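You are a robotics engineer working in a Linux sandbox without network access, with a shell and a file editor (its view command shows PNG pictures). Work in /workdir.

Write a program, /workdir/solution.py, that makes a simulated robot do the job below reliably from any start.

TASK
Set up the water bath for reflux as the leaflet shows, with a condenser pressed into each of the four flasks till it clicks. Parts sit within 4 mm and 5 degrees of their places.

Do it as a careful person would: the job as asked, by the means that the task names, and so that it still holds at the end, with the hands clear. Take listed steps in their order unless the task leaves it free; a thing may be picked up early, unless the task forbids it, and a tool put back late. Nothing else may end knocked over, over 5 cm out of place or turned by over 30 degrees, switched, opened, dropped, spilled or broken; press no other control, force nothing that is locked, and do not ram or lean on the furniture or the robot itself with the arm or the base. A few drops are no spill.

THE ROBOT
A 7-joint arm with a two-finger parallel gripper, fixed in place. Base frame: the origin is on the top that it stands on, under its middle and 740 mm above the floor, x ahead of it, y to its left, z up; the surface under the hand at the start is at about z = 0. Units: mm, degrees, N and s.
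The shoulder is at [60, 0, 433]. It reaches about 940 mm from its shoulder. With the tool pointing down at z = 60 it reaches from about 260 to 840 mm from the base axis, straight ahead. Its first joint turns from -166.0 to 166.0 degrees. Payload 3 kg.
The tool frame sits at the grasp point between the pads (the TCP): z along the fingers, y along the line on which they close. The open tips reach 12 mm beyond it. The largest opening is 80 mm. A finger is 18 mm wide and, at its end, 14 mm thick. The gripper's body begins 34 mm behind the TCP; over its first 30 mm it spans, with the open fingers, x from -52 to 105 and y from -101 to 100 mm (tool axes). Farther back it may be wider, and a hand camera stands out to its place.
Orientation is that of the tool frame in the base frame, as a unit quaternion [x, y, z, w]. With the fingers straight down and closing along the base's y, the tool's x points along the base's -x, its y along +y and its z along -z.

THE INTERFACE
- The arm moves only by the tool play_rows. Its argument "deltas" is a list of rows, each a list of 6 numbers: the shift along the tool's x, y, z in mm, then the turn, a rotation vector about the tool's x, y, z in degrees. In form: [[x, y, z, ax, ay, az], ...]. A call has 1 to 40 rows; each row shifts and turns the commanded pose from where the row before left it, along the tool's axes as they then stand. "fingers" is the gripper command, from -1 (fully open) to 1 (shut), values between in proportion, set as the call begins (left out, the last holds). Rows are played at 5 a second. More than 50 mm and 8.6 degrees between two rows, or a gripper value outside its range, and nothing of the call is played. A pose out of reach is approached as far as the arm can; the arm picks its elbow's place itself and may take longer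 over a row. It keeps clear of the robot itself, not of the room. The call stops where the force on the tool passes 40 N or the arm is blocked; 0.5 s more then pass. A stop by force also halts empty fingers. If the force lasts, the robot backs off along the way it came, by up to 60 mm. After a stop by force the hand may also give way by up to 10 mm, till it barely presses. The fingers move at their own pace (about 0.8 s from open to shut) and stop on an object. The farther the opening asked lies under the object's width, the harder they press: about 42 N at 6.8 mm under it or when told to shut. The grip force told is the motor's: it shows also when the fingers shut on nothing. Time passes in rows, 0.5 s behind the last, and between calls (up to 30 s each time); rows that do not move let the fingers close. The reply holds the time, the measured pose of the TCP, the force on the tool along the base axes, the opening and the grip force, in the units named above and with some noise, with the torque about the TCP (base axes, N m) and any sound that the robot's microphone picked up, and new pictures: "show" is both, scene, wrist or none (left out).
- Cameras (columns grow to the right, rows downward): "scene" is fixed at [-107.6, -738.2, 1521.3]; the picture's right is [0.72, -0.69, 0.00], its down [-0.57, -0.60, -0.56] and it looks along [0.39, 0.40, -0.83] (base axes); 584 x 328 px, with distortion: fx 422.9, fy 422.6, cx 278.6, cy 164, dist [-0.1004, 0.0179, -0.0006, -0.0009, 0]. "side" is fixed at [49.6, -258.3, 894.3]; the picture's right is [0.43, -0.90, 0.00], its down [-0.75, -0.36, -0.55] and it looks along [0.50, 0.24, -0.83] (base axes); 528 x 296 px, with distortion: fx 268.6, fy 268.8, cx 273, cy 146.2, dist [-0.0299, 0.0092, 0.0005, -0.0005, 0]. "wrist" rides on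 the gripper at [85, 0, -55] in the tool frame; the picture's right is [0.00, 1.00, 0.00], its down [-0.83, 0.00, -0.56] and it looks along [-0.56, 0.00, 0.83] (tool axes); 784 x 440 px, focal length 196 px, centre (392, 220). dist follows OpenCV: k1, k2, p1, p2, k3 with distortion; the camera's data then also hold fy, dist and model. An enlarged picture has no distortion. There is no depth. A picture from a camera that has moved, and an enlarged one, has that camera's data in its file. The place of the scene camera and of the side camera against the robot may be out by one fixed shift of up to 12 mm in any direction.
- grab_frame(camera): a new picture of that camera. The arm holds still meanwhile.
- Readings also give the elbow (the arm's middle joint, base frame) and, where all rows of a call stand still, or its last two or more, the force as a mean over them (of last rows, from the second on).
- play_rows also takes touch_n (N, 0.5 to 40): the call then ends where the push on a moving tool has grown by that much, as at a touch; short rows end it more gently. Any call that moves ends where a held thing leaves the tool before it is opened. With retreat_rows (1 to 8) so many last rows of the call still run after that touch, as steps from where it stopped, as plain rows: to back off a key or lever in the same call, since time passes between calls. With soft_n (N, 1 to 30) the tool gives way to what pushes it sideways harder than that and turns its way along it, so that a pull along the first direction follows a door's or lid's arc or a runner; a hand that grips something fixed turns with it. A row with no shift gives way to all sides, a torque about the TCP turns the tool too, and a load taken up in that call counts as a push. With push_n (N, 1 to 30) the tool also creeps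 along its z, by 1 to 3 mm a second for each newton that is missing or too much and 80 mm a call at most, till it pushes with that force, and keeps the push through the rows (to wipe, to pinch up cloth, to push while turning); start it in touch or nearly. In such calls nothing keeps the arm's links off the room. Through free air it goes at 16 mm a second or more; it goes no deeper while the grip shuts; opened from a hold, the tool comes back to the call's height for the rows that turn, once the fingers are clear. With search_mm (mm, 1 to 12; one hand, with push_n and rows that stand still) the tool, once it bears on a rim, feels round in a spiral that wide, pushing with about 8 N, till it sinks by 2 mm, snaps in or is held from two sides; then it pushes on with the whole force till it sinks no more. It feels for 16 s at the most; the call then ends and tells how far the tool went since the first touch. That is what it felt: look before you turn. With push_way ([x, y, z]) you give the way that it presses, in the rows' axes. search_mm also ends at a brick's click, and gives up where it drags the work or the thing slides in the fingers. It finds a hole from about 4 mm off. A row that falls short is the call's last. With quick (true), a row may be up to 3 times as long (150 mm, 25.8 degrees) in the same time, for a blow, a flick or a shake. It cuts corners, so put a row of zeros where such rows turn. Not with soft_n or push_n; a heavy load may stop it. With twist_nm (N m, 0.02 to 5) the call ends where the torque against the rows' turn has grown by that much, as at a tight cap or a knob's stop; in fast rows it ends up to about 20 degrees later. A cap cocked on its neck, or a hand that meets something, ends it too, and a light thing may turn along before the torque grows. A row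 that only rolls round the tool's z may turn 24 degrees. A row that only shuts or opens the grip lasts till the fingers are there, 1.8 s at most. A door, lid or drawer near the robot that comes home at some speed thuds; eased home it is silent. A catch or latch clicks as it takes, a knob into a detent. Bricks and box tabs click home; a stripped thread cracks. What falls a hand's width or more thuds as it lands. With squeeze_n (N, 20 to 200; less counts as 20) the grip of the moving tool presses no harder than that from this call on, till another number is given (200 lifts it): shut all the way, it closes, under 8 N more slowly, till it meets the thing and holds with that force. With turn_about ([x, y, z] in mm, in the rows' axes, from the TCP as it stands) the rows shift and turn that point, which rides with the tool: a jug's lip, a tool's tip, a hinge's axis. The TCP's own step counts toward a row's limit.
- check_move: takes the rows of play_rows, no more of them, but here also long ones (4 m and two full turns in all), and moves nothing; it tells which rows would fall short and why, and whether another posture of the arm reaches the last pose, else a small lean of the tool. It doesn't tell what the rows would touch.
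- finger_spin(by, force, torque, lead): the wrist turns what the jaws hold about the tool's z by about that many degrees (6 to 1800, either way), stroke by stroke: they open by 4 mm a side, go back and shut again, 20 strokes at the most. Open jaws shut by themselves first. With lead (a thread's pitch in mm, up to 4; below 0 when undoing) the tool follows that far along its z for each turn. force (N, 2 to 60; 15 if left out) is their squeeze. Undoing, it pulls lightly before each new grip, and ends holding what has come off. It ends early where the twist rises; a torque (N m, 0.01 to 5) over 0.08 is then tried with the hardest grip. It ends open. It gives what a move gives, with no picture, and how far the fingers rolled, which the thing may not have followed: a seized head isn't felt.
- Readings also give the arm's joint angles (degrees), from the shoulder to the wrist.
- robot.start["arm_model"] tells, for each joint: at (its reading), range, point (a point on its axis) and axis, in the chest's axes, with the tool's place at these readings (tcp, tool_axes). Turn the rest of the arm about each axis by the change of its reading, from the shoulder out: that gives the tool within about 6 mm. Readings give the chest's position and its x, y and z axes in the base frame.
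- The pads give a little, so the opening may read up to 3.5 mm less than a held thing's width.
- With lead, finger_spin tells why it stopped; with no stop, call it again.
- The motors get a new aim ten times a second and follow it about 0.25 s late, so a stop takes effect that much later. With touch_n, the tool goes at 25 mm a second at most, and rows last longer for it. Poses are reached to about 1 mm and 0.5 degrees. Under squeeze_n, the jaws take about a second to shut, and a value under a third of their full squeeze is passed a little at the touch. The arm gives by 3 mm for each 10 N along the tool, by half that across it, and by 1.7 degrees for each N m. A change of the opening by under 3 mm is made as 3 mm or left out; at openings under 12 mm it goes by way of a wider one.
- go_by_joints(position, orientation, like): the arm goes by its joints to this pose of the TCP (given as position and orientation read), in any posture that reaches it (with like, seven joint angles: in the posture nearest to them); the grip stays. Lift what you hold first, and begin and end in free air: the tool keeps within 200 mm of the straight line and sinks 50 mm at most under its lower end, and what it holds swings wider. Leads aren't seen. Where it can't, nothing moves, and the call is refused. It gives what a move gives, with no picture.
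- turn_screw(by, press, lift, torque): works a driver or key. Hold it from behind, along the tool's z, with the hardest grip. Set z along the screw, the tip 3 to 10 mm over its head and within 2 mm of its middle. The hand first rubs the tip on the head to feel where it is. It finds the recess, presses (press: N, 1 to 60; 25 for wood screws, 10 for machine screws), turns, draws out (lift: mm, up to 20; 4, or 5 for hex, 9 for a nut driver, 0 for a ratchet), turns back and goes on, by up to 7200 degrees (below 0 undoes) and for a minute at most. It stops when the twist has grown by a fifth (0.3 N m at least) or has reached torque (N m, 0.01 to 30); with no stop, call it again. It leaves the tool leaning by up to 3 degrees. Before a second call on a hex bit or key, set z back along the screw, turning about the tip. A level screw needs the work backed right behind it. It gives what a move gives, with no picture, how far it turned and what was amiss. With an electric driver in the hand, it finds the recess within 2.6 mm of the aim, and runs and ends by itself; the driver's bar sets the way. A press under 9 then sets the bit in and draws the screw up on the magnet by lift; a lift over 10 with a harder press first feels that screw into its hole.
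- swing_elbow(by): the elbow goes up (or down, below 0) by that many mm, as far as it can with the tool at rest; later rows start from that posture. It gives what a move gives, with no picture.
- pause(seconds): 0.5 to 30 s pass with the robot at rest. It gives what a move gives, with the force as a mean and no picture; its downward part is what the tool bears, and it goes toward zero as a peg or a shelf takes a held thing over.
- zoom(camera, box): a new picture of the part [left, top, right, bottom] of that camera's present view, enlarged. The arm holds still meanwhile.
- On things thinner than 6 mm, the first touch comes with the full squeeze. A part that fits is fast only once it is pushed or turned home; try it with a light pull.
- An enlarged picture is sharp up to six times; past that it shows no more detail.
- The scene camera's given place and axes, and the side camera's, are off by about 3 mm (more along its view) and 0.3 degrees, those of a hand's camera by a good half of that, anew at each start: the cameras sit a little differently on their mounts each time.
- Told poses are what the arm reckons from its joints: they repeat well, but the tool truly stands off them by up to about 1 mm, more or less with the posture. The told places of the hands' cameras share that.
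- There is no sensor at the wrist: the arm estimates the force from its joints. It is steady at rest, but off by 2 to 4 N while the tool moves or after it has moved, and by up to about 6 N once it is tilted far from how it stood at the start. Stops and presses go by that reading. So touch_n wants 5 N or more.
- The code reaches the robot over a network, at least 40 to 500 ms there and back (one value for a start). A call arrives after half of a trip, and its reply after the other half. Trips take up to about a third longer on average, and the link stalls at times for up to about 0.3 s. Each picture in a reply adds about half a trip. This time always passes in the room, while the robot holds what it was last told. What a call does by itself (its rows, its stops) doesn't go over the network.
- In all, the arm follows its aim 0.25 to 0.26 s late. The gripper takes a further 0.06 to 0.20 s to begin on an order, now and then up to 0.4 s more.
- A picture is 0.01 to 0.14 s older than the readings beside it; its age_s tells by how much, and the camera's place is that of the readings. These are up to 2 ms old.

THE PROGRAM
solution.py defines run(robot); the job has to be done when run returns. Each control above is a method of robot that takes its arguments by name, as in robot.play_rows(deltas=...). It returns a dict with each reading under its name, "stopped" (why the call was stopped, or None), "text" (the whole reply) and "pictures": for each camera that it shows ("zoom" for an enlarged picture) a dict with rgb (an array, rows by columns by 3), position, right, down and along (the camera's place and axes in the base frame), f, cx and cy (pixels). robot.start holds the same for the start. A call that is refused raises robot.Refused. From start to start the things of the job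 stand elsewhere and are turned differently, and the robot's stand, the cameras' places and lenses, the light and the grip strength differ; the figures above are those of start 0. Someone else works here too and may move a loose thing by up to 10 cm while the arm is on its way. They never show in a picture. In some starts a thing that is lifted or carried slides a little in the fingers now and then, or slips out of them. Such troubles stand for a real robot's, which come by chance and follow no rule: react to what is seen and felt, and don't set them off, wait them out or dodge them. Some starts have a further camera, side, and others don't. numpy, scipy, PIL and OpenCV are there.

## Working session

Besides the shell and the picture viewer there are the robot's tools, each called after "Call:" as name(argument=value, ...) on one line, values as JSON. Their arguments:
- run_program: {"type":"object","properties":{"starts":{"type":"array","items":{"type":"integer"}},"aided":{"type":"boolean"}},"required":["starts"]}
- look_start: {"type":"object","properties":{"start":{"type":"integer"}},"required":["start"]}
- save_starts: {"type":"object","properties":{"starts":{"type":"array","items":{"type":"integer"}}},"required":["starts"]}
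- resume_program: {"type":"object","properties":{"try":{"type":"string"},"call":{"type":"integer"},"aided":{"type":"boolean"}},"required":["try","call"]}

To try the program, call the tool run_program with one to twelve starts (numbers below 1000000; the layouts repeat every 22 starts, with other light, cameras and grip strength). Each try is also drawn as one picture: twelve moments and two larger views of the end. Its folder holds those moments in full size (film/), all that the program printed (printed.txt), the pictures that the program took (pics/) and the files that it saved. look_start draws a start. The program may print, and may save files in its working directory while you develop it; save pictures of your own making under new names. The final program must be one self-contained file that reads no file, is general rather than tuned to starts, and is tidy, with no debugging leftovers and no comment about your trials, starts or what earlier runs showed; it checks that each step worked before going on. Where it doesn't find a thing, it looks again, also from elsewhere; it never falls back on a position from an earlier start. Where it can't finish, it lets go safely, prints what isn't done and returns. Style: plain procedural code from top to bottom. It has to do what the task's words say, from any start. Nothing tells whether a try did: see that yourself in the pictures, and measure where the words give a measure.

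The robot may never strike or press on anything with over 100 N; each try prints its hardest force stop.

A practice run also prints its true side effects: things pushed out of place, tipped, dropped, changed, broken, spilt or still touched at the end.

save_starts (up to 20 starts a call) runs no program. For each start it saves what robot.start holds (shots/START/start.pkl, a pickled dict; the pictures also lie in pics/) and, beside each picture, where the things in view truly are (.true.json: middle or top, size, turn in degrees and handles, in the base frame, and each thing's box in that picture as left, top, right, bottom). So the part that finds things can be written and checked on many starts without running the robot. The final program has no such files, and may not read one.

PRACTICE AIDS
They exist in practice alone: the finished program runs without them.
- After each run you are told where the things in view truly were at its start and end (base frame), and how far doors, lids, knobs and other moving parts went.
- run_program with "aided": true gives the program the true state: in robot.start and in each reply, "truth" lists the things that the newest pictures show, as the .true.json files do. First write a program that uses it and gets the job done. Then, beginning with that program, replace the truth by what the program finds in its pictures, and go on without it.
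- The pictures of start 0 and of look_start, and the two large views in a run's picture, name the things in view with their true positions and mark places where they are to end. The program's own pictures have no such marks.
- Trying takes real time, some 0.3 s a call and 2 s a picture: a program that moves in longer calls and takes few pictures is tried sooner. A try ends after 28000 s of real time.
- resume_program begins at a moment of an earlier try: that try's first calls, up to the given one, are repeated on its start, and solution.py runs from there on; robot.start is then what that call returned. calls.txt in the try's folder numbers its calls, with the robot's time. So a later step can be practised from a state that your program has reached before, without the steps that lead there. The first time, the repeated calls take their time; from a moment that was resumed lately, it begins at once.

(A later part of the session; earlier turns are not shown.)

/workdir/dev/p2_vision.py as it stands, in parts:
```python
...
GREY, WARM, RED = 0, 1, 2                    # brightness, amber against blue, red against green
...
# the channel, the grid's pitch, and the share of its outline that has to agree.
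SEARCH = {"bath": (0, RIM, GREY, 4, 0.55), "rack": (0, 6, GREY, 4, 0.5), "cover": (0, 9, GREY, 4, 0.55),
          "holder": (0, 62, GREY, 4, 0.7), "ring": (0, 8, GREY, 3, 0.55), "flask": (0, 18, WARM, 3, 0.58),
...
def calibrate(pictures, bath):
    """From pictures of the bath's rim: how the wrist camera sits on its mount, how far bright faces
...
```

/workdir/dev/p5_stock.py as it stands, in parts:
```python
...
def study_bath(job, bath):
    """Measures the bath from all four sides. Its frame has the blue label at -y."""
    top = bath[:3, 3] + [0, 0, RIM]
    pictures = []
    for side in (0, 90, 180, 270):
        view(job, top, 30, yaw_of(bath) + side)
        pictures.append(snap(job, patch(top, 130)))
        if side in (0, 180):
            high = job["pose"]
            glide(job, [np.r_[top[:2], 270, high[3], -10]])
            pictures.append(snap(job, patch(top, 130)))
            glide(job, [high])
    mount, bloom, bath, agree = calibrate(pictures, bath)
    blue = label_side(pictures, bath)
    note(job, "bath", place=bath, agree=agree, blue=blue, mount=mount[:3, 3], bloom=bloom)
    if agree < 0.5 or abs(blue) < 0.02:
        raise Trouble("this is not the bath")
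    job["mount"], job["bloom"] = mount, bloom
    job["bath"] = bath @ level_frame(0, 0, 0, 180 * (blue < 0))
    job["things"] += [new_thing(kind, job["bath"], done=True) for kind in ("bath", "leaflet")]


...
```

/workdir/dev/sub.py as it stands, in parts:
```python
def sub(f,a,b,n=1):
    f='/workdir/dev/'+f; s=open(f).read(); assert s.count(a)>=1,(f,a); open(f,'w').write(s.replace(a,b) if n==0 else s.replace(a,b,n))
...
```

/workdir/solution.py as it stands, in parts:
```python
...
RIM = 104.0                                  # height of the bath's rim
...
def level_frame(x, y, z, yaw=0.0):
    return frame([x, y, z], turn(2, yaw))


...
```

```bash
cd /workdir; cat dev/p6_job.py
```

```text
# ---------------------------------------------------------------- moving one part

# For each kind: the height of its foot in the bath, the height over that at which it enters its
# seat, how far the hand sways it there, and how far from its height and from upright it may end.
SEATING = {"rack": dict(foot=26, entry=78, sway=1.5, rise=3, lean=1.5),
           "flask": dict(foot=30, entry=8, sway=0, rise=2.5, lean=3.5),
           "cover": dict(foot=99, entry=5, sway=1.5, rise=1.5, lean=1),
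           "ring": dict(foot=103.5, entry=4.5, sway=0, rise=2, lean=3.5),
           "thermometer": dict(foot=57, entry=52, sway=0, rise=18, lean=4.5),
           "condenser": dict(foot=114, entry=26, sway=0, rise=6, lean=3.5)}
MOUTH = 140.0                                # height of a flask's lip in the bath


def close_up(job, part):
    """An enlarged picture of a part."""
    return behind_others(job, snap(job, carry_points(part["place"], part_points(part["kind"]))), part)


def approach(job, part, choices):
    """Brings the open hand over a part by the first plan that the arm can follow, and looks at the
    part from there. Returns the plan."""
    kind = part["kind"]
    for plan in choices:
        note(job, "plan", grip=plan["grip"], want=plan["joints"])
        try:
            swing_to(job, plan["down"][0], plan["joints"])
        except Trouble:
            note(job, "refused", text=str(sys.exc_info()[1]))
            continue
        if in_reach(job, plan["down"][1:] + [plan["start"]] + plan["across"]):
            break
    else:
        raise OutOfReach("it is out of reach")
    glide(job, plan["down"][1:] or plan["down"], fingers=1 - HOLD[kind]["gap"] / 40)
    place, score, _ = locate(close_up(job, part), kind, part["place"])
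    note(job, "hover", part, place=place, score=score)
    if score < 0.4 or apart(place, part["place"]) > 7:
        raise Trouble("it is not where it was")
    if kind not in ROUND:
        plan["grip"] = plan["grip"] + [wrap(yaw_of(place) - yaw_of(part["place"])), 0, 0, 0]
    part["place"] = place
    return plan


def is_held(job, part):
    return -5 < job["reply"]["finger_gap"] - HOLD[part["kind"]]["width"] < 4


def take(job, part, plan):
    """Grips a part. Returns its way to over its place in the bath."""
    pose = grip_poses(part["place"], [plan["grip"]])[0]
    glide(job, [raised(pose, STANDOFF), raised(pose, 35)], 100)
    pose[:3] += job["aim"][:3, 3] - job["tool"][:3, 3]
    if travel(job, [pose, pose], 25, touch_n=8) and job["pose"][2] > pose[2] + 3:
        raise Trouble("the hand has met something")
    part["hold"] = np.linalg.inv(job["tool"]) @ part["place"]
    part["hold"][1, 3] -= (part["hold"] @ [0, 0, plan["grip"][2], 1])[1]
    set_jaws(job, 0)
    note(job, "grip", part, place=job["tool"] @ part["hold"])
    if not is_held(job, part):
        raise Trouble("the jaws have not closed on it")
    shift = np.r_[pose[:2] - plan["start"][:2], 0, pose[3] - plan["start"][3], 0]
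    return [step + shift for step in plan["across"][:-2]] + plan["across"][-2:]


def look_in_hand(job, part):
    """Measures how a part sits in the hand. A fallen flask shows too little of itself for that."""
    part["place"] = job["tool"] @ part["hold"]
    if part["kind"] in FALLEN:
        return
    jaws = level_frame(*(job["tool"] @ [0, 0, PAD, 1])[:3], job["pose"][3])
    place, score, _ = locate_held(close_up(job, part), part["kind"], part["place"], jaws)
    note(job, "hand", part, place=place, score=score)
    if score > 0.45:
        part["place"], part["hold"] = place, np.linalg.inv(job["tool"]) @ place


def sight(job, thing):
    """Where a part that is already in the bath appears to be from here."""
    slack = [1.5, 1.5, 0, 0, 0, 0 if thing["kind"] in ROUND else 0.5]
    place, score, shown = fit(close_up(job, thing), thing["kind"], thing["place"], slack, 4)
    note(job, "sight", thing, place=place, score=score, shown=shown)
    return place if score > 0.6 and shown > 0.2 else thing["place"]


def moved_to(place, xy):
    return frame([*xy[:2], place[2, 3]], place[:3, :3])


def gates_of(job, part):
    """The goal of the part in the hand, and what it has to pass on its way down: each gate is
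    a frame and the height over it at which the part enters."""
    kind, home = part["kind"], part["home"]
    goal, entry = home, SEATING[kind]["entry"]
    if kind in ROUND:
        base = things_of(job, "rack" if kind == "flask" else "cover", True)[0]
        goal = (sight(job, base) if kind in ("flask", "ring") else base["place"]) @ np.linalg.inv(base["home"]) @ home
    if kind in ("flask", "condenser"):
        goal = moved_to(home, (goal[:, 3] + home[:, 3]) / 2)
    gates = [] if kind == "condenser" else [(goal, entry)]
    if kind in ("ring", "condenser"):
        flask = min(things_of(job, "flask", True), key=lambda flask: apart(flask["home"], home))
        gates.insert(0, (moved_to(home, sight(job, flask)[:, 3]), MOUTH - home[2, 3]))
    return goal, gates


def pose_for(job, part, goal):
    """The pose at which the part in the hand stands at a goal."""
    now, pose = job["tool"] @ part["hold"], job["pose"].copy()
    pose[4] += np.degrees(np.arcsin((now[:3, 2] - goal[:3, 2]) @ heading(pose[3])))
    if part["kind"] not in ROUND:
        pose[3] += wrap(yaw_of(goal) - yaw_of(now), 180)
    pose[:3] += goal[:3, 3] - (tool_frame(pose) @ np.linalg.inv(job["aim"]) @ now)[:3, 3]
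    return pose


def lower(job, part, gates, sway, touch=True):
    """Lowers the part in the hand through its gates, circling by `sway` mm at each, and on till it
    touches if that is asked. Returns how far over the last gate's frame it has stopped."""
    pose = pose_for(job, part, gates[0][0])
    glide(job, [at_height(pose, job["pose"][2]), raised(pose, gates[0][1] + 10)], 60)
    for goal, entry in gates:
        pose = pose_for(job, part, goal)
        note(job, "entry", part, place=job["tool"] @ part["hold"], goal=goal)
        stopped = travel(job, [raised(pose, entry + 3)], 20, touch_n=6)
        if not stopped and sway:
            heights = np.arange(entry + 3, entry - 6, -0.25)
            spiral = [raised(pose, z) + np.r_[sway * heading(45.0 * i), 0, 0] for i, z in enumerate(heights)]
            stopped = travel(job, spiral + [raised(pose, entry - 6)])
            if not stopped and part["kind"] not in ROUND:
                look_in_hand(job, part)
                stopped = lean_of(part["place"]) > 2
        elif not stopped:
            stopped = travel(job, [raised(pose, entry - 6)], 10, touch_n=6)
        if stopped:
            break
    else:
        stopped = entry > 12 and travel(job, [raised(pose, 6)], 20, touch_n=6)
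        if touch and not stopped:
            stopped = travel(job, [raised(pose, -8)], 8, touch_n=6)
    part["place"] = job["tool"] @ part["hold"]
    note(job, "down", part, place=part["place"], goal=goal, text=str(stopped), sway=sway, shoot=True)
    if not is_held(job, part):
        raise Trouble("it has slipped out")
    return part["place"][2, 3] - goal[2, 3]


def centre_flask(job, part, goal, free):
    """Lifts a condenser, with the flask that it has clicked into, to the pose `free` and sets it down at its goal."""
    glide(job, [free, free + np.r_[goal[:2, 3] - part["place"][:2, 3], 0, 0, 0]], 20)
    travel(job, [raised(job["pose"], -8)], 8, touch_n=6)
    part["place"] = goal
    note(job, "set", part, place=job["tool"] @ part["hold"], goal=goal, shoot=True)


def press_home(job, part, goal):
    """Presses a condenser down, step by step and without dragging its flask. Returns whether it has clicked."""
    start, rest, touched = job["pose"], job["reply"]["contact_force"][2], true_pose(job)
    for _ in range(24):
        if job["clicks"] or job["reply"]["contact_force"][2] - rest > 32:
            break
        drift = (true_pose(job) - touched) * [0.8, 0.8, 0, 0, 0.8]
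        stopped = travel(job, [raised(job["pose"] - drift, -1.2)] * 2)
        note(job, "press", part, place=job["tool"] @ part["hold"], goal=goal, clicks=job["clicks"], drift=drift)
        if stopped:
            break
    if job["clicks"]:
        part["clicked"] = True
        centre_flask(job, part, goal, raised(start, true_pose(job)[2] - touched[2] + 2.5))
    return job["clicks"] > 0


def seat(job, part):
    """Brings the part in the hand down into its place."""
    kind, hover = part["kind"], job["pose"][2]
    for attempt in range(5):
        job["clicks"] = 0
        look_in_hand(job, part)
        goal, gates = gates_of(job, part)
        short = lower(job, part, gates, SEATING[kind]["sway"] + 0.7 * attempt + 0.5 * (attempt > 0))
        if short < SEATING[kind]["rise"] + 0.4 * attempt and (kind != "condenser" or press_home(job, part, goal)):
            return
        glide(job, [at_height(job["pose"], hover)], 40)
    raise Trouble("it does not go into its place")


def sag_of(part, trail, stood):
    """How far the part in the hand has slid down since it was lifted."""
    return max(stood[2, 3] + FIRST_LIFT - (tool_frame(trail[0]) @ part["hold"])[2, 3], 0)


def carry(job, part, way, trail, stood):
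    """Frees the part in the hand gently, lifts it, looks at it and takes it across, higher by as
    much as it has slid. Notes each waypoint reached in `trail`."""
    sag = 0
    for i, pose in enumerate(way):
        if i == len(way) - 2:
            look_in_hand(job, part)
            if lean_of(part["place"]) > HOLD[part["kind"]]["lean"]:
                raise Trouble("it hangs askew")
            sag = sag_of(part, trail, stood)
            if sag > 4:
                glide(job, [raised(job["pose"], sag)], 80)
        if not np.allclose(pose, job["pose"]):
            glide(job, [raised(pose, sag * (sag > 4))], 40 if i < 3 else 130)
        trail.append(pose)


def way_back(job, part, trail, stood, origin):
    """The way that the part in the hand came by, or a new one for a condenser that has swung since."""
    sag = sag_of(part, trail, stood)
    way = [at_height(job["pose"], max(job["pose"][2], trail[-1][2] + sag))] + [raised(p, sag) for p in trail[:1:-1]]
    if part["kind"] == "condenser" and lean_of(tool_frame(trail[0]) @ part["hold"]) > 4:
        return upright_way(job["things"], part, origin, job["pose"], job["joints"]) or way
    return way


def put_back(job, part, trail, stood):
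    """Takes a part that is in the hand back to where it stood. Returns False if it has to be set
    down elsewhere."""
    if len(trail) < 2 or not is_held(job, part):
        return True
    origin = moved_to(stood, stood[:2, 3] + (trail[1] - trail[0])[:2])
    try:
        look_in_hand(job, part)
        glide(job, way_back(job, part, trail, stood, origin), 100)
        for sway in (0, 1.5, 2.5, 4):
            if sway:
                glide(job, [raised(job["pose"], 12)], 40)
                look_in_hand(job, part)
            if lower(job, part, [(origin, HOLD[part["kind"]]["free"] - 10)], sway) < 10:
                part["place"] = origin
                return True
    except Trouble:
        note(job, "TROUBLE", part, text="put_back " + str(sys.exc_info()[1]), shoot=True, whole=True)
        if is_held(job, part):
            travel(job, [raised(job["pose"], -(job["tool"] @ part["hold"])[2, 3])], 25, touch_n=6)
    return False


def let_go(job, part):
    set_jaws(job, HOLD[part["kind"]]["gap"])
    glide(job, [raised(job["pose"], STANDOFF)], 80)


def rise(job):
    """Takes the hand up to where it clears everything, by the joints if the arm cannot follow a line."""
    if job["pose"][2] < HIGH:
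        points, solids = hand_points(job["reply"]["finger_gap"]), solids_of(job["things"])
        ways = (way for way, _ in climb(job["pose"], job["joints"], points, solids) if way[-1][2] >= HIGH)
        way = next(ways, [at_height(job["pose"], HIGH)])
        if travel(job, way + way[-1:]):
            ahead = bearing(job["pose"])
            spot = SHOULDER + np.clip(radius_of(job["pose"]), 400, 700) * heading(ahead)
            pose = np.r_[spot[:2], HIGH + 40, ahead, 0]
            swing_to(job, pose, postures(pose[None])[0][0])


def move_part(job, part):
    """Takes a part to its home and lets go of it there, or where it came from if that fails."""
    plan = approach(job, part, plans(job["things"], part, part["home"]))
    stood, trail = part["place"], []
    try:
        way = take(job, part, plan)
        if "clicked" in part:
            centre_flask(job, part, part["home"], raised(job["pose"], 2.5))
        else:
            carry(job, part, way, trail, stood)
            seat(job, part)
    except Trouble:
        note(job, "TROUBLE", part, text=str(sys.exc_info()[1]), shoot=True, whole=True)
        if "clicked" not in part:
            put_back(job, part, trail, stood)
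        raise
    finally:
        let_go(job, part)


def inspect(job, part):
    """Checks that a part that has been let go sits in its place. Looks again from higher up before it doubts."""
    kind, home = part["kind"], part["home"]
    guess = moved_to(home, part["place"][:, 3])
    for look in range(2):
        if look:
            glide(job, [raised(job["pose"], 40)], 80)
        part["place"] = guess
        place, score, _ = (locate if kind == "thermometer" else locate_leaning)(close_up(job, part), kind, guess)
        note(job, "after", part, place=place, score=score, goal=home)
        if score > 0.45:
            part["place"] = place
            low, upright = place[2, 3] - home[2, 3] < SEATING[kind]["rise"] + 1, lean_of(place) < SEATING[kind]["lean"]
            if low and upright and apart(place, home) < 3.7:
                part["place"] = level_frame(*place[:2, 3], home[2, 3], yaw_of(place))
                return
    raise Trouble("it does not sit in its place")


# ---------------------------------------------------------------- a flask that stands too far out

def free_shift(job, flask, condenser):
    """A shift along the bench, free for hand and flask, after which the flask can be taken."""
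    others = [thing for thing in job["things"] if thing is not flask and thing is not condenser]
    foot, solids = flask["place"][:3, 3], solids_of(others)
    for radius in (815, 850):
        for aside in (0, 20, -20, 40, -40, 60, -60):
            shift = (radius - radius_of(foot)) / np.cos(np.radians(aside)) * heading(bearing(foot) + aside)
            room = clearance(part_points("flask") + np.linspace(foot, foot + shift, 12)[:, None], solids[1:])
            way = [job["pose"], job["pose"] + np.r_[shift, 0, 0]]
            if (room.min() > min(6, room[0] - 0.5) and passable(job["joints"], way, hand_points(20), solids, 6)
                    and next(plans(others, dict(flask, place=frame(foot + shift)), flask["home"]), None)):
                return shift
    raise Trouble("there is no room to draw it into")


def tow(job, condenser, flask):
    """Sets the condenser in the hand into a flask's neck, short of the click, and draws the flask in."""
    hover = job["pose"]
    for sway in (0, 1.2, 1.9, 2.6):
        look_in_hand(job, condenser)
        goal = condenser["home"].copy()
        goal[:2, 3] += (sight(job, flask) - flask["place"])[:2, 3]
        if lower(job, condenser, [(goal, SEATING["condenser"]["entry"])], sway, touch=False) < 12:
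            shift = free_shift(job, flask, condenser)
            end = job["pose"] + np.r_[shift, 0, 0]
            glide(job, [end, end - np.r_[3 * shift / np.linalg.norm(shift), 0, 0]], 40)
            note(job, "towed", condenser, shoot=True, whole=True, shift=shift)
            flask["place"] = frame(flask["place"][:3, 3] + shift)
            glide(job, [raised(job["pose"], 30)], 20)
            note(job, "out", condenser, shoot=True, whole=True)
            glide(job, [at_height(job["pose"], hover[2]), hover], 80)
            return
        glide(job, [at_height(job["pose"], hover[2])], 40)
    raise Trouble("no condenser goes into its neck")


def borrow_condenser(job, goal, use, flask):
    """Takes a condenser to over a goal, does `use` with it to a flask, and puts it back in its holder."""
    condenser = handiest(job, "condenser")
    condenser["home"] = goal
    condenser["failures"] += 1
    plan = approach(job, condenser, plans(job["things"], condenser, goal))
    stood, trail = condenser["place"], []
    try:
        carry(job, condenser, take(job, condenser, plan), trail, stood)
        use(job, condenser, flask)
        condenser["failures"] = 0
    finally:
        back = put_back(job, condenser, trail, stood)
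        let_go(job, condenser)
        if not back:
            raise Hopeless("a condenser has not gone back into its holder")


def draw_nearer(job, flask):
    """Fetches a flask with the help of a condenser, whose top the arm still reaches out there."""
    foot = flask["place"][:3, 3]
    lean = np.clip((radius_of(foot) - 925) / 2.3, 0, 9)
    mouth = frame(foot + [0, 0, 100], turn(2, bearing(foot)) @ turn(1, -lean))
    borrow_condenser(job, mouth @ level_frame(0, 0, -16), tow, flask)


# ---------------------------------------------------------------- a flask that has fallen over

STRANDED = "a flask has fallen over where it can be neither taken nor pushed into the open"


def fallen_near(job, point, slant):
    """Looks at the bench round a point. Returns the frame of a flask that lies there, or None."""
    view(job, point, slant)
    picture = snap(job, patch(point, 220))
    take_stock(job, picture, point, 240)
    for place, score, shown in detect_fallen(behind_others(job, picture, None), point, 240):
        note(job, "fallen", place=place, score=score, shown=shown)
        if score > 0.58 and shown > 0.7 and not in_bath(job, place @ level_frame(0, 0, 55)):
            return place
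    return None


def find_fallen(job, likely):
    """Searches for a flask on its side, round some likely points first, and then looks straight down on it."""
    for point in [*likely, *carry_points(job["bath"], BENCH)]:
        try:
            place = fallen_near(job, point, 12)
            if place is not None:
                closer = fallen_near(job, (place @ [0, 0, 55, 1])[:3] * [1, 1, 0], 0)
                return place if closer is None else closer
        except Trouble:
            continue
    raise Trouble("none was found")


def shift_fallen(job, place):
    """Takes a fallen flask by its neck, or else by its belly, and sets it down better. Returns its new frame."""
    spots = [(place @ [0, 0, 55, 1])[:3] * [1, 1, 0], *job["spots"]]
    for kind in FALLEN:
        flask = new_thing(kind, place)
        try:
            plan = approach(job, flask, righting_plans(job["things"], flask, spots))
            break
        except OutOfReach:
            continue
    else:
        raise OutOfReach("it is out of reach")
    stood, trail = flask["place"], []
    try:
        carry(job, flask, take(job, flask, plan), trail, stood)
        lower(job, flask, [(plan["goal"], 6)], 0)
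    except Trouble:
        note(job, "TROUBLE", flask, text=str(sys.exc_info()[1]), shoot=True, whole=True)
        put_back(job, flask, trail, stood)
        raise
    finally:
        let_go(job, flask)
    return plan["goal"]


def push(job, condenser, flask):
    """Pushes a fallen flask into the open with the foot of the condenser in the hand."""
    look_in_hand(job, condenser)
    others = [thing for thing in job["things"] if thing is not condenser]
    way = push_way(others, flask["place"], job["bath"], condenser["hold"], job["pose"], job["joints"])
    if way is None or not in_reach(job, way):
        raise Hopeless(STRANDED)
    over, start, end, eased, _, hover = way
    note(job, "push", start=start, end=end)
    glide(job, [over, raised(start, 70)], 130)
    if not travel(job, [start], 25, touch_n=8):
        note(job, "rod", condenser, place=job["tool"] @ condenser["hold"], shoot=True, whole=True)
        travel(job, [end], 25, touch_n=8)
        note(job, "rod", condenser, place=job["tool"] @ condenser["hold"], shoot=True, whole=True)
        glide(job, [job["pose"] + eased - end], 25)
    glide(job, [at_height(job["pose"], hover[2]), hover], 100)


def stand_up(job):
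    """Finds a flask that has fallen over and stands it on the bench again."""
    likely = job["spots"][::-1]
    for _ in range(8):
        place = find_fallen(job, likely)
        try:
            place = shift_fallen(job, place)
        except OutOfReach:
            if not strokes(job["things"], place, job["bath"]):
                break
            borrow_condenser(job, job["bath"] @ level_frame(0, 0, MOUTH + 20), push, new_thing("flask", place))
        rise(job)
        if lean_of(place) < 45:
            job["things"].append(new_thing("flask", place))
            return
        likely = [place[:3, 3] * [1, 1, 0]]
    raise Hopeless(STRANDED)


# ---------------------------------------------------------------- the job

STEPS = [("rack", 1), ("flask", 4), ("cover", 1), ("ring", 4), ("thermometer", 1), ("condenser", 4)]


def handiest(job, kind):
    """The waiting part of a kind that has given least trouble and is easiest to reach."""
    parts = things_of(job, kind, False)
    if not parts:
        raise Trouble("none was found")
    return min(parts, key=lambda part: (part["failures"], abs(radius_of(part["place"][:3, 3]) - 520)))


def install(job, kind, home):
    """Takes a waiting part of a kind to its place in the bath."""
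    part = why = None
    for attempt in range(7):
        try:
            rise(job)
            if kind == "flask" and part and isinstance(why, OutOfReach) and radius_of(part["place"][:3, 3]) > 860:
                draw_nearer(job, part)
                rise(job)
            if part is None or not in_bath(job, part["place"]):
                part = None
                look_round(job, 24 + 6 * (attempt % 3))
                if kind == "flask" and not things_of(job, kind, False):
                    stand_up(job)
                look_at(job, handiest(job, kind)["place"][:3, 3] * [1, 1, 0])
                part = handiest(job, kind)
                if not part["failures"]:
                    job["spots"].append(part["place"][:3, 3] * [1, 1, 0])
            part["home"] = home
            move_part(job, part)
            inspect(job, part)
            part["done"] = True
            return
        except Trouble as trouble:
            note(job, "TROUBLE", text=str(trouble))
            why = trouble
            if part:
                part["failures"] += 1
    raise Trouble(f"a {kind} is not in place: {why}")


def set_up(job):
    """Goes through the leaflet's steps, the farthest seats first."""
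    seats = sorted(SEATS, key=lambda seat: -radius_of(carry_points(job["bath"], [(*seat, 0)])[0]))
    for kind, count in STEPS:
        spots = seats if count == 4 else [PORT if kind == "thermometer" else (0, 0)]
        for spot in spots:
            install(job, kind, job["bath"] @ level_frame(*spot, SEATING[kind]["foot"]))


def run(robot):
    first = robot.start["pictures"]["wrist"]
    job = {"robot": robot, "mount": np.eye(4), "bloom": 0.6, "white": white_of(first["rgb"]), "clicks": 0,
           "things": [], "spots": []}
    job["lens"] = develop(first, job["white"])
    heed(job, robot.start)
    job["pose"], job["aim"] = true_pose(job), job["tool"]
    try:
        glide(job, [at_height(job["pose"], HIGH)])
        find_bath(job)
        set_up(job)
    except (Trouble, Hopeless) as trouble:
        left = [(kind, count - len(things_of(job, kind, True))) for kind, count in STEPS]
        print(f"Stopped: {trouble}. Not in place:", ", ".join(f"{count} x {kind}" for kind, count in left if count))
    try:
        rise(job)
    except Trouble as trouble:
        print(f"The hand could not be raised clear: {trouble}")
```

```bash
cd /workdir; cat dev/log.py dev/build.sh dev/final.py dev/sub.py dev/vt.py
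```

```text
# ---- development only
import pickle, sys, time, traceback
NAMES = {'condenser': 'air condenser', 'cover': 'bath cover', 'thermometer': 'bath thermometer', 'ring': 'cover ring', 'rack': 'flask rack', 'flask': 'reflux flask', 'holder': 'condenser holder', 'neck': 'reflux flask', 'belly': 'reflux flask'}
LOG = []
OUT = open('log.txt', 'w')
STATE = None


class Spy:
    def __init__(self, robot):
        self.robot, self.start, self.Refused, self.truth, self.raw, self.n = robot, robot.start, robot.Refused, None, None, 0

    def __getattr__(self, name):
        def call(**kw):
            r = getattr(self.robot, name)(**kw)
            self.n += 1
            if r.get('pictures'):
                self.truth = r.get('truth')
                self.raw = dict(list(r['pictures'].values())[0])
            if r.get('stopped') and 'as much as was asked' not in r['stopped']:
                print('   stop:', self.n, name, r['stopped'][:250], file=OUT)
            for line in r['text'].split('\n'):
                if 'sound' in line.lower() or 'heard' in line.lower():
                    print('   ', self.n, line[:150], file=OUT)
            return r
        return call


def note(job, label, part=None, shoot=False, whole=False, **info):
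    spy = job['robot']
    if label == 'check' and info['text'] is None:
        return
    if shoot and (spy.truth or spy.start.get('truth')) is not None:
        p = part['place'] if 'place' not in info else info['place']
        snap(job, None if whole else carry_points(p, part_points(part['kind']) * [1.3, 1.3, 1] - [0, 0, 15]))
    else:
        shoot = False
    s = '%3d %4.0fs %s' % (spy.n, job['reply']['time'], label)
    truth = spy.truth['things'] if isinstance(spy.truth, dict) else spy.truth
    if part is not None:
        s += ' ' + part['kind']
        top = SOLIDS[part['kind']][-1][5] / 2
        mid = (info.get('place', part['place']) @ [0, 0, top, 1])[:3]
        near = [t for t in truth or [] if t['name'] == NAMES[part['kind']]]
        if near and (shoot or label in ('hand', 'hover', 'after', 'sight', 'grip')):
            t = min(near, key=lambda t: np.linalg.norm(mid - t['centre']))
            s += ' true%s tilt%s err%s' % (np.round(t['centre']).astype(int).tolist(), t['tilt'], (mid - t['centre']).round(1).tolist())
            if part['kind'] not in ROUND:
                s += ' yawerr %.1f' % wrap(yaw_of(info.get('place', part['place'])) - t['yaw'], 180)
        if 'place' in info:
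            s += ' lean %.1f' % lean_of(info['place'])
            if label in ('hand', 'hover', 'after', 'sight'):
                s += ' moved%s' % (mid - (part['place'] @ [0, 0, top, 1])[:3]).round(1).tolist()
        if 'goal' in info:
            s += ' togoal%s' % (info['place'][:3, 3] - info['goal'][:3, 3]).round(1).tolist()
        if label in ('grip', 'down', 'press', 'entry', 'set', 'TROUBLE'):
            s += ' gap %.1f F%s lag%s' % (job['reply']['finger_gap'], np.round(job['reply']['contact_force'], 0).tolist(), (job['tool'][:3, 3] - job['aim'][:3, 3]).round(1).tolist())
    elif label == 'stock':
        s += ' ' + ' '.join('%s%d' % (k[:2], len(things_of(job, k, False))) for k in LOOSE)
    elif 'place' in info:
        s += ' %s %.2f' % (info['place'][:3, 3].round(1).tolist(), yaw_of(info['place']))
    for k, v in info.items():
        if k not in ('place', 'goal', 'centre', 'half', 'height') and v is not None:
            s += ' %s=%s' % (k, ('TOUCH' if 'as much as was asked' in v else v) if isinstance(v, str) else np.round(np.asarray(v, float), 2 if np.size(v) < 4 else 0).tolist())
    print(s, file=OUT, flush=True)
    if label == 'TROUBLE' and part is None:
        print(s[:110])
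    raw = dict(spy.raw or {})
    if label in ('hover', 'hand', 'after', 'stock', 'sight') or shoot:
        raw['rgb'] = cv2.imencode('.png', raw['rgb'][..., ::-1])[1]
    else:
        raw = None
    LOG.append(dict({k: v for k, v in info.items() if k not in ("mount", "bloom")}, label=label, n=spy.n, raw=raw, truth=truth, part=part and dict(part), things=[dict(t) for t in job['things']], reply={k: v for k, v in job['reply'].items() if k != 'pictures'},
                    **{k: job[k] for k in ('tool', 'aim', 'pose', 'mount', 'bloom', 'white', 'joints')}))


plain_run = run
MODE = None


def fresh(robot):
    spy = Spy(robot)
    first = spy.grab_frame(camera='wrist')['pictures']['wrist']
    job = {"robot": spy, "mount": np.eye(4), "bloom": 0.6, "white": white_of(first["rgb"]), "clicks": 0, "things": [], "spots": []}
    job["lens"] = develop(first, job["white"])
    heed(job, spy.pause(seconds=0.5))
    job["pose"], job["aim"] = true_pose(job), job["tool"]
    glide(job, [at_height(job["pose"], max(HIGH, job['pose'][2]))], fingers=-1)
    find_bath(job)
    return job


def rest_of(job, last=99):
    seats = sorted(SEATS, key=lambda seat: -radius_of(carry_points(job["bath"], [(*seat, 0)])[0]))
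    for kind, count in STEPS[:last]:
        spots = seats if count == 4 else [PORT if kind == "thermometer" else (0, 0)]
        for spot in spots[len(things_of(job, kind, True)):]:
            install(job, kind, job["bath"] @ level_frame(*spot, SEATING[kind]["foot"]))
    rise(job)


def three_in(robot, spots):
    job = fresh(robot)
    seats = sorted(SEATS, key=lambda seat: -radius_of(carry_points(job["bath"], [(*seat, 0)])[0]))
    for kind, spot in [('rack', (0, 0))] + [('flask', s) for s in seats[:3]]:
        home = job["bath"] @ level_frame(*spot, SEATING[kind]["foot"])
        job['things'].append(new_thing(kind, home, home=home, done=True))
    job['spots'] = [np.array([*s, 0.0]) for s in spots]
    return job


def run(robot):
    try:
        if STATE:
            job = dict(pickle.loads(bytes.fromhex(STATE)), robot=Spy(robot), clicks=0)
            job.setdefault('spots', [])
            job['robot'].n = job['n']
            job['lens']['hidden'] = np.zeros((440, 784), np.uint8)
            heed(job, robot.start)
            rest_of(job)
        elif MODE:
            MODE(robot)
        else:
            plain_run(Spy(robot))
    except Exception:
        print(traceback.format_exc())
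    pickle.dump(LOG, open('log.pkl', 'wb'))


def dropping(robot, kinds, stop=True, lo=0.25):
    """Opens the jaws on the crossing, once for each part of some kinds."""
    global carry
    rng = np.random.default_rng(int(abs(robot.start['position'][0]) * 10 + abs(robot.start['position'][1]) * 1000))
    plain = carry
    wanted = list(kinds[rng.integers(len(kinds))])

    def carry(job, part, way, trail, stood):
        kind = part['kind']
        if (kind, len(things_of(job, kind, True))) not in wanted:
            return plain(job, part, way, trail, stood)
        wanted.remove((kind, len(things_of(job, kind, True))))
        plain(job, part, way[:-2], trail, stood)
        f = rng.uniform(lo, 1)
        at = way[-3] + f * (way[-2] - way[-3])
        glide(job, [at], 130)
        travel(job, [at + 0.05 * (way[-2] - way[-3])], 130, fingers=1 - (HOLD[kind]['width'] + 14) / 40)
        lost = job['tool'] @ part['hold']
        note(job, 'DROP', part, place=lost, f=f, shoot=True, whole=True)
        glide(job, [raised(job['pose'], 45)], 80)
        set_jaws(job, 0)
        if stop:
            set_jaws(job, HOLD[kind]['gap'])
            rise(job)
            point = lost[:3, 3] * [1, 1, 0] + [0, 0, 60]
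            for slant in (0, 24):
                view(job, point, slant)
                snap(job, patch(point, 200))
                note(job, 'sight', part, place=lost, slant=slant)
            raise Hopeless('dropped')
        raise Trouble('dropped')

    plain_run(Spy(robot))
cd /workdir/dev; cat p1_base.py p2_vision.py p3_arm.py p3b_plan.py p4_move.py p5_stock.py p6_job.py log.py > ../solution.py; python3 -m pyflakes ../solution.py 2>/dev/null || python3 -m py_compile ../solution.py
import re, ast, collections, sys
src = "".join(open(f"/workdir/dev/{p}.py").read() for p in "p1_base p2_vision p3_arm p3b_plan p4_move p5_stock p6_job".split())
src = "".join(l for l in src.splitlines(True) if not re.match(r"\s*note\(", l))
src = re.sub(r"\n{4,}", "\n\n\n", src).rstrip() + "\n"
tree = ast.parse(src)
loads = collections.Counter(n.id for n in ast.walk(tree) if isinstance(n, ast.Name) and isinstance(n.ctx, ast.Load))
for node in tree.body:
    names = [node.name] if isinstance(node, (ast.FunctionDef, ast.ClassDef)) else [t.id for t in getattr(node, "targets", []) if isinstance(t, ast.Name)]
    for n in names:
        if not loads[n] and n != "run": print("unused top-level", n)
    if isinstance(node, ast.FunctionDef):
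        used = {n.id for n in ast.walk(node) if isinstance(n, ast.Name) and isinstance(n.ctx, ast.Load)}
        stored = {n.id for n in ast.walk(node) if isinstance(n, ast.Name) and isinstance(n.ctx, ast.Store)} | {a.arg for a in node.args.args} | {h.name for h in ast.walk(node) if isinstance(h, ast.ExceptHandler) and h.name}
        for n in stored - used - {"_"}: print("unused local", node.name, n)
import builtins
defined = {n.id for n in ast.walk(tree) if isinstance(n, ast.Name) and isinstance(n.ctx, ast.Store)} | {n.name for n in ast.walk(tree) if isinstance(n, (ast.FunctionDef, ast.ClassDef, ast.ExceptHandler))} | {a.arg for a in ast.walk(tree) if isinstance(a, ast.arg)} | set(dir(builtins)) | {"np", "cv2", "Rotation"}
print("undefined:", set(loads) - defined)
for i, l in enumerate(src.splitlines(), 1):
    if len(l) > 120: print(i, len(l), l.strip()[:100])
out = sys.argv[1] if len(sys.argv) > 1 else "/workdir/solution.py"
open(out, "w").write(src)
print(len(src.splitlines()), "lines")
def sub(f,a,b,n=1):
    f='/workdir/dev/'+f; s=open(f).read(); assert s.count(a)>=1,(f,a); open(f,'w').write(s.replace(a,b) if n==0 else s.replace(a,b,n))
def between(f,a,b,new):
    f='/workdir/dev/'+f; s=open(f).read(); i=s.index(a); j=s.index(b,i); open(f,'w').write(s[:i]+new+s[j:])
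import json,glob,pickle,sys
exec(open('/workdir/dev/p1_base.py').read()); exec(open('/workdir/dev/p2_vision.py').read()); exec(open('/workdir/dev/p3_arm.py').read()); exec(open('/workdir/dev/p3b_plan.py').read())
np.set_printoptions(precision=2,suppress=True,linewidth=180)
def raw(f):
    c=json.load(open(f[:-4]+'.json')); c['rgb']=cv2.imread(f)[...,::-1].copy(); return c
def pic(f,gap=80,mount=np.eye(4),bloom=0.7):
    d=f.rsplit('/',1)[0]
    p=develop(raw(f),white_of(raw(d+'/000_wrist.png')['rgb']),mount,bloom); hide_hand(p,gap); p['file']=f; return p
def draw(p,kind,place,crop=True,size=360,span=1.2,mask=False):
    im=cv2.imread(p['file']) if 'file' in p else p['bgr'].copy()
    if mask: im[p['hidden']>0]//=2
    e=find_edges(p,kind,place,span)
    if e is None: return np.zeros((size,size,3),np.uint8)
    px=project(p,carry_points(place,e['points']))[0]
    lo,hi=px.min(0),px.max(0); c=(lo+hi)/2; h=(hi-lo).max()*0.6+6; s=size/(2*h)
    M=np.array([[s,0,size/2-s*c[0]],[0,s,size/2-s*c[1]]])
    im=cv2.warpAffine(im,M,(size,size),flags=cv2.INTER_CUBIC)
    ok=agreement(p,place,e)
    for q,o in zip(px,ok):
        u=(M@[q[0],q[1],1]*16).astype(int); cv2.circle(im,(int(u[0]),int(u[1])),20,(0,255,0) if o>.5 else (0,0,255),-1,cv2.LINE_AA,4)
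    return im
def grid(ims,cols):
    ims=list(ims)
    while len(ims)%cols: ims.append(ims[0]*0)
    return np.vstack([np.hstack(ims[i:i+cols]) for i in range(0,len(ims),cols)])
def label(im,t):
    cv2.putText(im,t,(3,13),0,0.45,(0,255,255),1,cv2.LINE_AA); return im
def logs(d): return pickle.load(open(f'/workdir/runs/{d}/log.pkl','rb'))
def lpic(e):
    r=dict(e['raw']); bgr=cv2.imdecode(r['rgb'],1); r['rgb']=bgr[...,::-1]
    p=develop(r,e['white'],e['mount'],e['bloom']); hide_hand(p,e['reply']['finger_gap']); p['bgr']=bgr; return p
NAMES = {'condenser': 'air condenser', 'cover': 'bath cover', 'thermometer': 'bath thermometer', 'ring': 'cover ring', 'rack': 'flask rack', 'flask': 'reflux flask', 'neck': 'reflux flask', 'belly': 'reflux flask'}
def truths(e): 
    t=e['truth']; return (t['things'] if isinstance(t,dict) else t) or []
def middle(kind,place): return (place@[0,0,SOLIDS[kind][-1][5]/2,1])[:3]
def nearest(e,kind,place):
    c=[t for t in truths(e) if t['name']==NAMES[kind]]
    return min(c,key=lambda t:np.linalg.norm(middle(kind,place)-t['centre'])) if c else None
def others(e): return solids_of([t for t in e['things'] if t['kind']!='leaflet' and not (t['kind']==e['part']['kind'] and np.allclose(t['place'],e['part']['place']))])
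```

```bash
cd /workdir; cp dev/final_v4.py solution.py; python3 - <<'E'
import sys; sys.path.insert(0,'dev')
from sub import *
sub('p5_stock.py','''    mount, bloom, bath, agree = calibrate(pictures, bath)
''','''    fits = [calibrate(pictures, bath @ level_frame(0, 0, 0, yaw)) for yaw in (0, 90)]
    mount, bloom, bath, agree = max(fits, key=lambda found: found[3])
''')
sub('p5_stock.py','agree < 0.5 or','agree < 0.55 or')
sub('p2_vision.py','"bath": (0, RIM, GREY, 4, 0.55)','"bath": (0, RIM, GREY, 4, 0.45)')
E
cat runs/051_start36/log.txt | cut -c1-260 | tail -70
```

```text
 28   42s bath [509.5, -19.2, 0.0] -0.08 agree=0.98 blue=0.08 mount=[1.74, -0.05, 2.31] bloom=0.53
 31   52s stock ho0 ra1 co1 fl0 ri1
 34   58s stock ho1 ra1 co1 fl4 ri3
 37   64s stock ho1 ra1 co1 fl4 ri4
 40   71s stock ho1 ra1 co1 fl4 ri4
 40   71s plan grip=[18.0, -30.0, 66.0, 0.0] want=[21.0, -32.0, -0.0, 154.0, 1.0, 88.0, 2.0]
 44   89s hover rack true[287, 86, 36] tilt0 err[-0.8, 0.5, -0.0] yawerr -0.2 lean 0.0 moved[0.0, -0.6, -0.0] score=0.87
 47   95s grip rack true[287, 86, 36] tilt0 err[-0.8, 0.4, 0.0] yawerr -0.2 lean 0.0 gap 15.9 F[1.0, 1.0, -0.0] lag[-0.1, -0.1, -0.6]
 51   99s hand rack true[287, 87, 168] tilt0 err[-1.3, 0.3, 0.0] yawerr -0.4 lean 0.1 moved[0.1, 1.0, -0.1] score=0.85
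 54  107s hand rack true[510, -19, 166] tilt0 err[-0.7, 0.9, -0.0] yawerr -0.3 lean 0.3 moved[0.1, -0.1, -0.0] score=0.78
 55  112s entry rack lean 0.3 togoal[-0.0, -0.4, 88.0] gap 15.9 F[1.0, 2.0, -3.0] lag[-0.5, -0.5, -0.3]
 58  121s hand rack true[511, -19, 135] tilt0 err[-1.3, 0.5, -0.0] yawerr -0.1 lean 0.3 moved[-0.5, 0.0, 0.2] score=0.84
 61  132s down rack true[511, -19, 62] tilt0 err[-1.2, 0.9, -0.0] yawerr -0.0 lean 0.3 togoal[0.1, 1.0, -0.0] gap 15.9 F[1.0, 2.0, -3.0] lag[0.0, 0.0, 0.0] text=TOUCH sway=1.5
 64  135s after rack true[512, -19, 62] tilt0 err[-1.5, 0.9, -0.0] yawerr -0.1 lean 0.0 moved[1.0, 0.0, 0.0] togoal[1.0, 1.0, 0.0] score=0.89
 68  142s stock ho1 ra0 co1 fl4 ri4
 68  142s plan grip=[23.0, 0.0, 89.0, 0.0] want=[-7.0, 14.0, 0.0, 106.0, 0.0, 60.0, -30.0]
 72  148s hover flask true[676, -77, 55] tilt0 err[-1.1, 0.7, 0.0] lean 0.0 moved[-0.3, 0.0, 0.0] score=0.87
 75  153s grip flask true[676, -77, 55] tilt0 err[-1.2, 0.9, 0.1] lean 0.1 gap 27.8 F[-0.0, -2.0, 1.0] lag[0.3, -0.0, 0.0]
 79  157s hand flask true[675, -75, 187] tilt0 err[-1.3, -0.1, -0.5] lean 0.1 moved[-0.8, 0.4, -0.4] score=0.81
 81  160s hand flask true[553, -62, 189] tilt0 err[-0.9, -0.6, -0.4] lean 0.5 moved[-0.0, 0.5, 0.1] score=0.85
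 82  160s sight rack true[512, -19, 62] tilt0 err[-0.8, 1.5, -0.0] yawerr -0.2 lean 0.0 moved[0.7, 0.6, -0.0] score=0.9 shown=0.7
 83  164s entry flask lean 0.1 togoal[0.5, -0.1, 17.7] gap 27.8 F[-1.0, 2.0, 0.0] lag[0.5, 0.5, -0.4]
 87  168s down flask true[556, -62, 85] tilt0 err[-1.3, -0.4, -0.7] lean 0.1 togoal[0.5, -0.1, -0.7] gap 27.8 F[-1.0, 0.0, 1.0] lag[0.0, 0.0, 0.0] text=TOUCH sway=0.0
 90  172s after flask true[556, -62, 85] tilt0 err[-1.1, 0.4, -0.0] lean 0.0 moved[0.2, 0.9, 0.0] togoal[1.4, 1.6, 0.0] score=0.79
 94  177s stock ho1 ra0 co1 fl3 ri4
 94  177s plan grip=[127.0, 0.0, 89.0, 0.0] want=[-8.0, 34.0, -0.0, 75.0, 0.0, 71.0, -135.0]
 98  185s hover flask true[778, -98, 55] tilt0 err[-0.2, 0.2, 0.0] lean 0.0 moved[0.4, -0.9, 0.0] score=0.82
101  191s grip flask true[778, -98, 55] tilt0 err[-0.2, 0.1, 0.1] lean 0.0 gap 28.9 F[0.0, 1.0, 1.0] lag[-0.1, -0.1, -0.3]
105  195s hand flask true[778, -97, 187] tilt0 err[-0.3, -0.7, -0.3] lean 0.2 moved[0.0, -0.6, -0.4] score=0.71
107  198s hand flask true[554, 24, 189] tilt0 err[-0.1, -0.6, -0.1] lean 0.3 moved[-0.0, 0.0, -0.3] score=0.9
108  198s sight rack true[512, -19, 62] tilt0 err[-1.2, 1.2, 0.0] yawerr -0.2 lean 0.0 moved[0.3, 0.3, 0.0] score=0.96 shown=0.78
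109  202s entry flask lean 0.3 togoal[-0.3, 0.2, 18.1] gap 28.9 F[-0.0, 0.0, -1.0] lag[-0.4, -0.3, -0.4]
113  207s down flask true[555, 26, 85] tilt0 err[0.2, -0.3, -0.3] lean 0.5 togoal[0.9, 0.7, -0.3] gap 28.9 F[-1.0, 0.0, 1.0] lag[0.0, 0.0, 0.0] text=TOUCH sway=0.0
116  210s after flask true[554, 26, 85] tilt0 err[-0.4, 0.2, -0.0] lean 0.0 moved[-1.6, 0.1, 0.0] togoal[0.0, 1.4, 0.0] score=0.81
120  217s stock ho1 ra0 co1 fl2 ri4
120  217s plan grip=[8.0, 27.0, 89.0, 5.0] want=[-12.0, 50.0, 7.0, 58.0, 3.0, 47.0, -19.0]
124  228s hover flask true[916, -103, 55] tilt0 err[-1.3, 1.4, 0.0] lean 0.0 moved[-0.8, -0.1, 0.0] score=0.87
127  234s grip flask true[916, -103, 55] tilt0 err[-1.3, 1.4, 0.1] lean 0.1 gap 27.9 F[-1.0, -1.0, 2.0] lag[-0.8, -0.3, -0.0]
131  238s hand flask true[916, -101, 226] tilt0 err[-1.3, 0.4, -0.6] lean 0.1 moved[-0.1, 0.6, -0.7] score=0.77
134  245s hand flask true[465, -62, 189] tilt0 err[-0.6, -0.1, -0.4] lean 0.1 moved[-0.0, 0.7, -0.2] score=0.72
135  245s sight rack true[512, -18, 62] tilt0 err[-1.3, 1.5, 0.0] yawerr -0.2 lean 0.0 moved[0.2, 1.6, 0.0] score=0.87 shown=0.29
136  249s entry flask lean 0.2 togoal[-0.8, 0.4, 17.6] gap 27.9 F[-0.0, -0.0, 0.0] lag[-1.1, 0.3, 0.3]
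140  253s down flask true[467, -61, 85] tilt0 err[-0.4, -0.7, -0.9] lean 0.3 togoal[0.5, 0.3, -0.9] gap 27.9 F[0.0, -1.0, 0.0] lag[0.0, 0.0, 0.0] text=TOUCH sway=0.0
143  256s after flask true[467, -61, 85] tilt0 err[-0.6, -0.3, -0.0] lean 0.0 moved[-0.0, 0.2, 0.0] togoal[1.0, 1.8, 0.0] score=0.86
147  264s stock ho1 ra0 co1 fl1 ri4
147  264s plan grip=[163.0, -37.0, 93.0, 5.0] want=[-12.0, 50.0, -2.0, 62.0, -1.0, 31.0, -176.0]
151  279s hover flask true[964, -186, 55] tilt0 err[-38.4, -23.6, 0.0] lean 0.0 moved[7.4, -1.1, 0.0] score=0.13
151  279s TROUBLE text=it is not where it was
155  288s stock ho1 ra0 co1 fl1 ri4
155  288s TROUBLE text=it is out of reach
155  288s plan grip=[54.0, 46.0, 153.0, 5.0] want=[-17.0, 15.0, 15.0, 114.0, 59.0, 40.0, -101.0]
159  303s hover condenser true[725, 34, 124] tilt0 err[-4.6, -4.0, -0.0] lean 0.0 moved[-3.8, -4.8, 0.0] score=0.77
162  308s grip condenser true[725, 34, 124] tilt0 err[-4.3, -4.4, 0.0] lean 0.0 gap 19.8 F[-1.0, -3.0, 2.0] lag[0.7, 0.1, 0.3]
166  313s hand condenser true[724, 34, 321] tilt0 err[-1.6, -0.8, -0.4] lean 0.2 moved[2.3, 3.6, -0.1] score=0.63
169  320s hand condenser true[967, -185, 246] tilt1 err[-1.0, 0.7, -0.6] lean 0.3 moved[-0.1, 0.2, -0.3] score=0.67
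170  320s sight flask true[964, -186, 55] tilt0 err[0.4, 1.1, 0.0] lean 0.0 moved[1.8, 0.5, 0.0] score=0.99 shown=0.12
171  323s entry condenser lean 0.3 togoal[-0.5, -0.0, 36.7] gap 19.8 F[-1.0, -2.0, 2.0] lag[-0.0, 0.0, 0.2]
175  327s down condenser true[964, -186, 178] tilt0 err[-1.5, 0.2, -0.7] lean 0.2 togoal[0.1, -0.5, 5.3] gap 19.8 F[-2.0, -3.0, -0.0] lag[-0.4, 0.2, -0.6] text=None sway=0.0
176  327s hand condenser true[964, -186, 178] tilt0 err[-1.2, 0.3, -0.9] lean 0.1 moved[0.4, 0.0, -0.1] score=0.68
178  337s entry condenser lean 0.3 togoal[-0.7, -0.8, 36.3] gap 19.8 F[-1.0, -2.0, 1.0] lag[0.3, -0.4, -1.2]
181  340s down condenser true[722, 31, 150] tilt0 err[-0.4, -0.6, -1.0] lean 0.2 togoal[1.6, 0.4, 25.0] gap 19.8 F[-2.0, -3.0, 2.0] lag[0.0, 0.0, 0.0] text=TOUCH sway=0.0
183  341s hand condenser true[721, 31, 162] tilt0 err[-1.0, 0.1, -1.2] lean 0.5 moved[-0.1, 0.2, -0.4] score=0.68
184  344s entry condenser lean 0.5 togoal[-0.9, 0.4, 36.2] gap 19.8 F[-2.0, -3.0, 1.0] lag[-1.5, 0.4, 0.4]
188  354s down condenser true[722, 29, 150] tilt1 err[0.1, -0.2, -1.5] lean 0.3 togoal[1.9, -0.8, 24.5] gap 19.8 F[0.0, -3.0, 3.0] lag[0.0, 0.0, 0.0] text=TOUCH sway=1.5
190  355s hand condenser true[721, 28, 162] tilt1 err[-1.3, 0.6, -1.6] lean 0.4 moved[-1.5, 0.5, 0.1] score=0.65
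191  358s entry condenser lean 0.4 togoal[-0.3, 0.6, 36.2] gap 19.8 F[-0.0, -2.0, 2.0] lag[-0.4, 0.5, 0.1]
195  368s down condenser true[723, 29, 150] tilt1 err[-1.1, 0.2, -2.1] lean 0.7 togoal[1.6, 0.3, 23.9] gap 19.9 F[-0.0, -2.0, 3.0] lag[0.0, 0.0, 0.0] text=TOUCH sway=2.5
197  369s hand condenser true[722, 29, 162] tilt1 err[-1.6, 1.1, -1.7] lean 0.8 moved[-0.5, 0.7, 0.1] score=0.68
198  372s entry condenser lean 0.2 togoal[0.7, -0.5, 35.1] gap 19.9 F[-1.0, -2.0, 1.0] lag[-0.7, 0.1, -0.6]
202  382s down condenser true[722, 26, 150] tilt2 err[-1.3, 3.3, -2.7] lean 0.4 togoal[-0.1, -0.4, 23.3] gap 19.9 F[-0.0, -2.0, 4.0] lag[0.0, 0.0, 0.0] text=TOUCH sway=4.0
```

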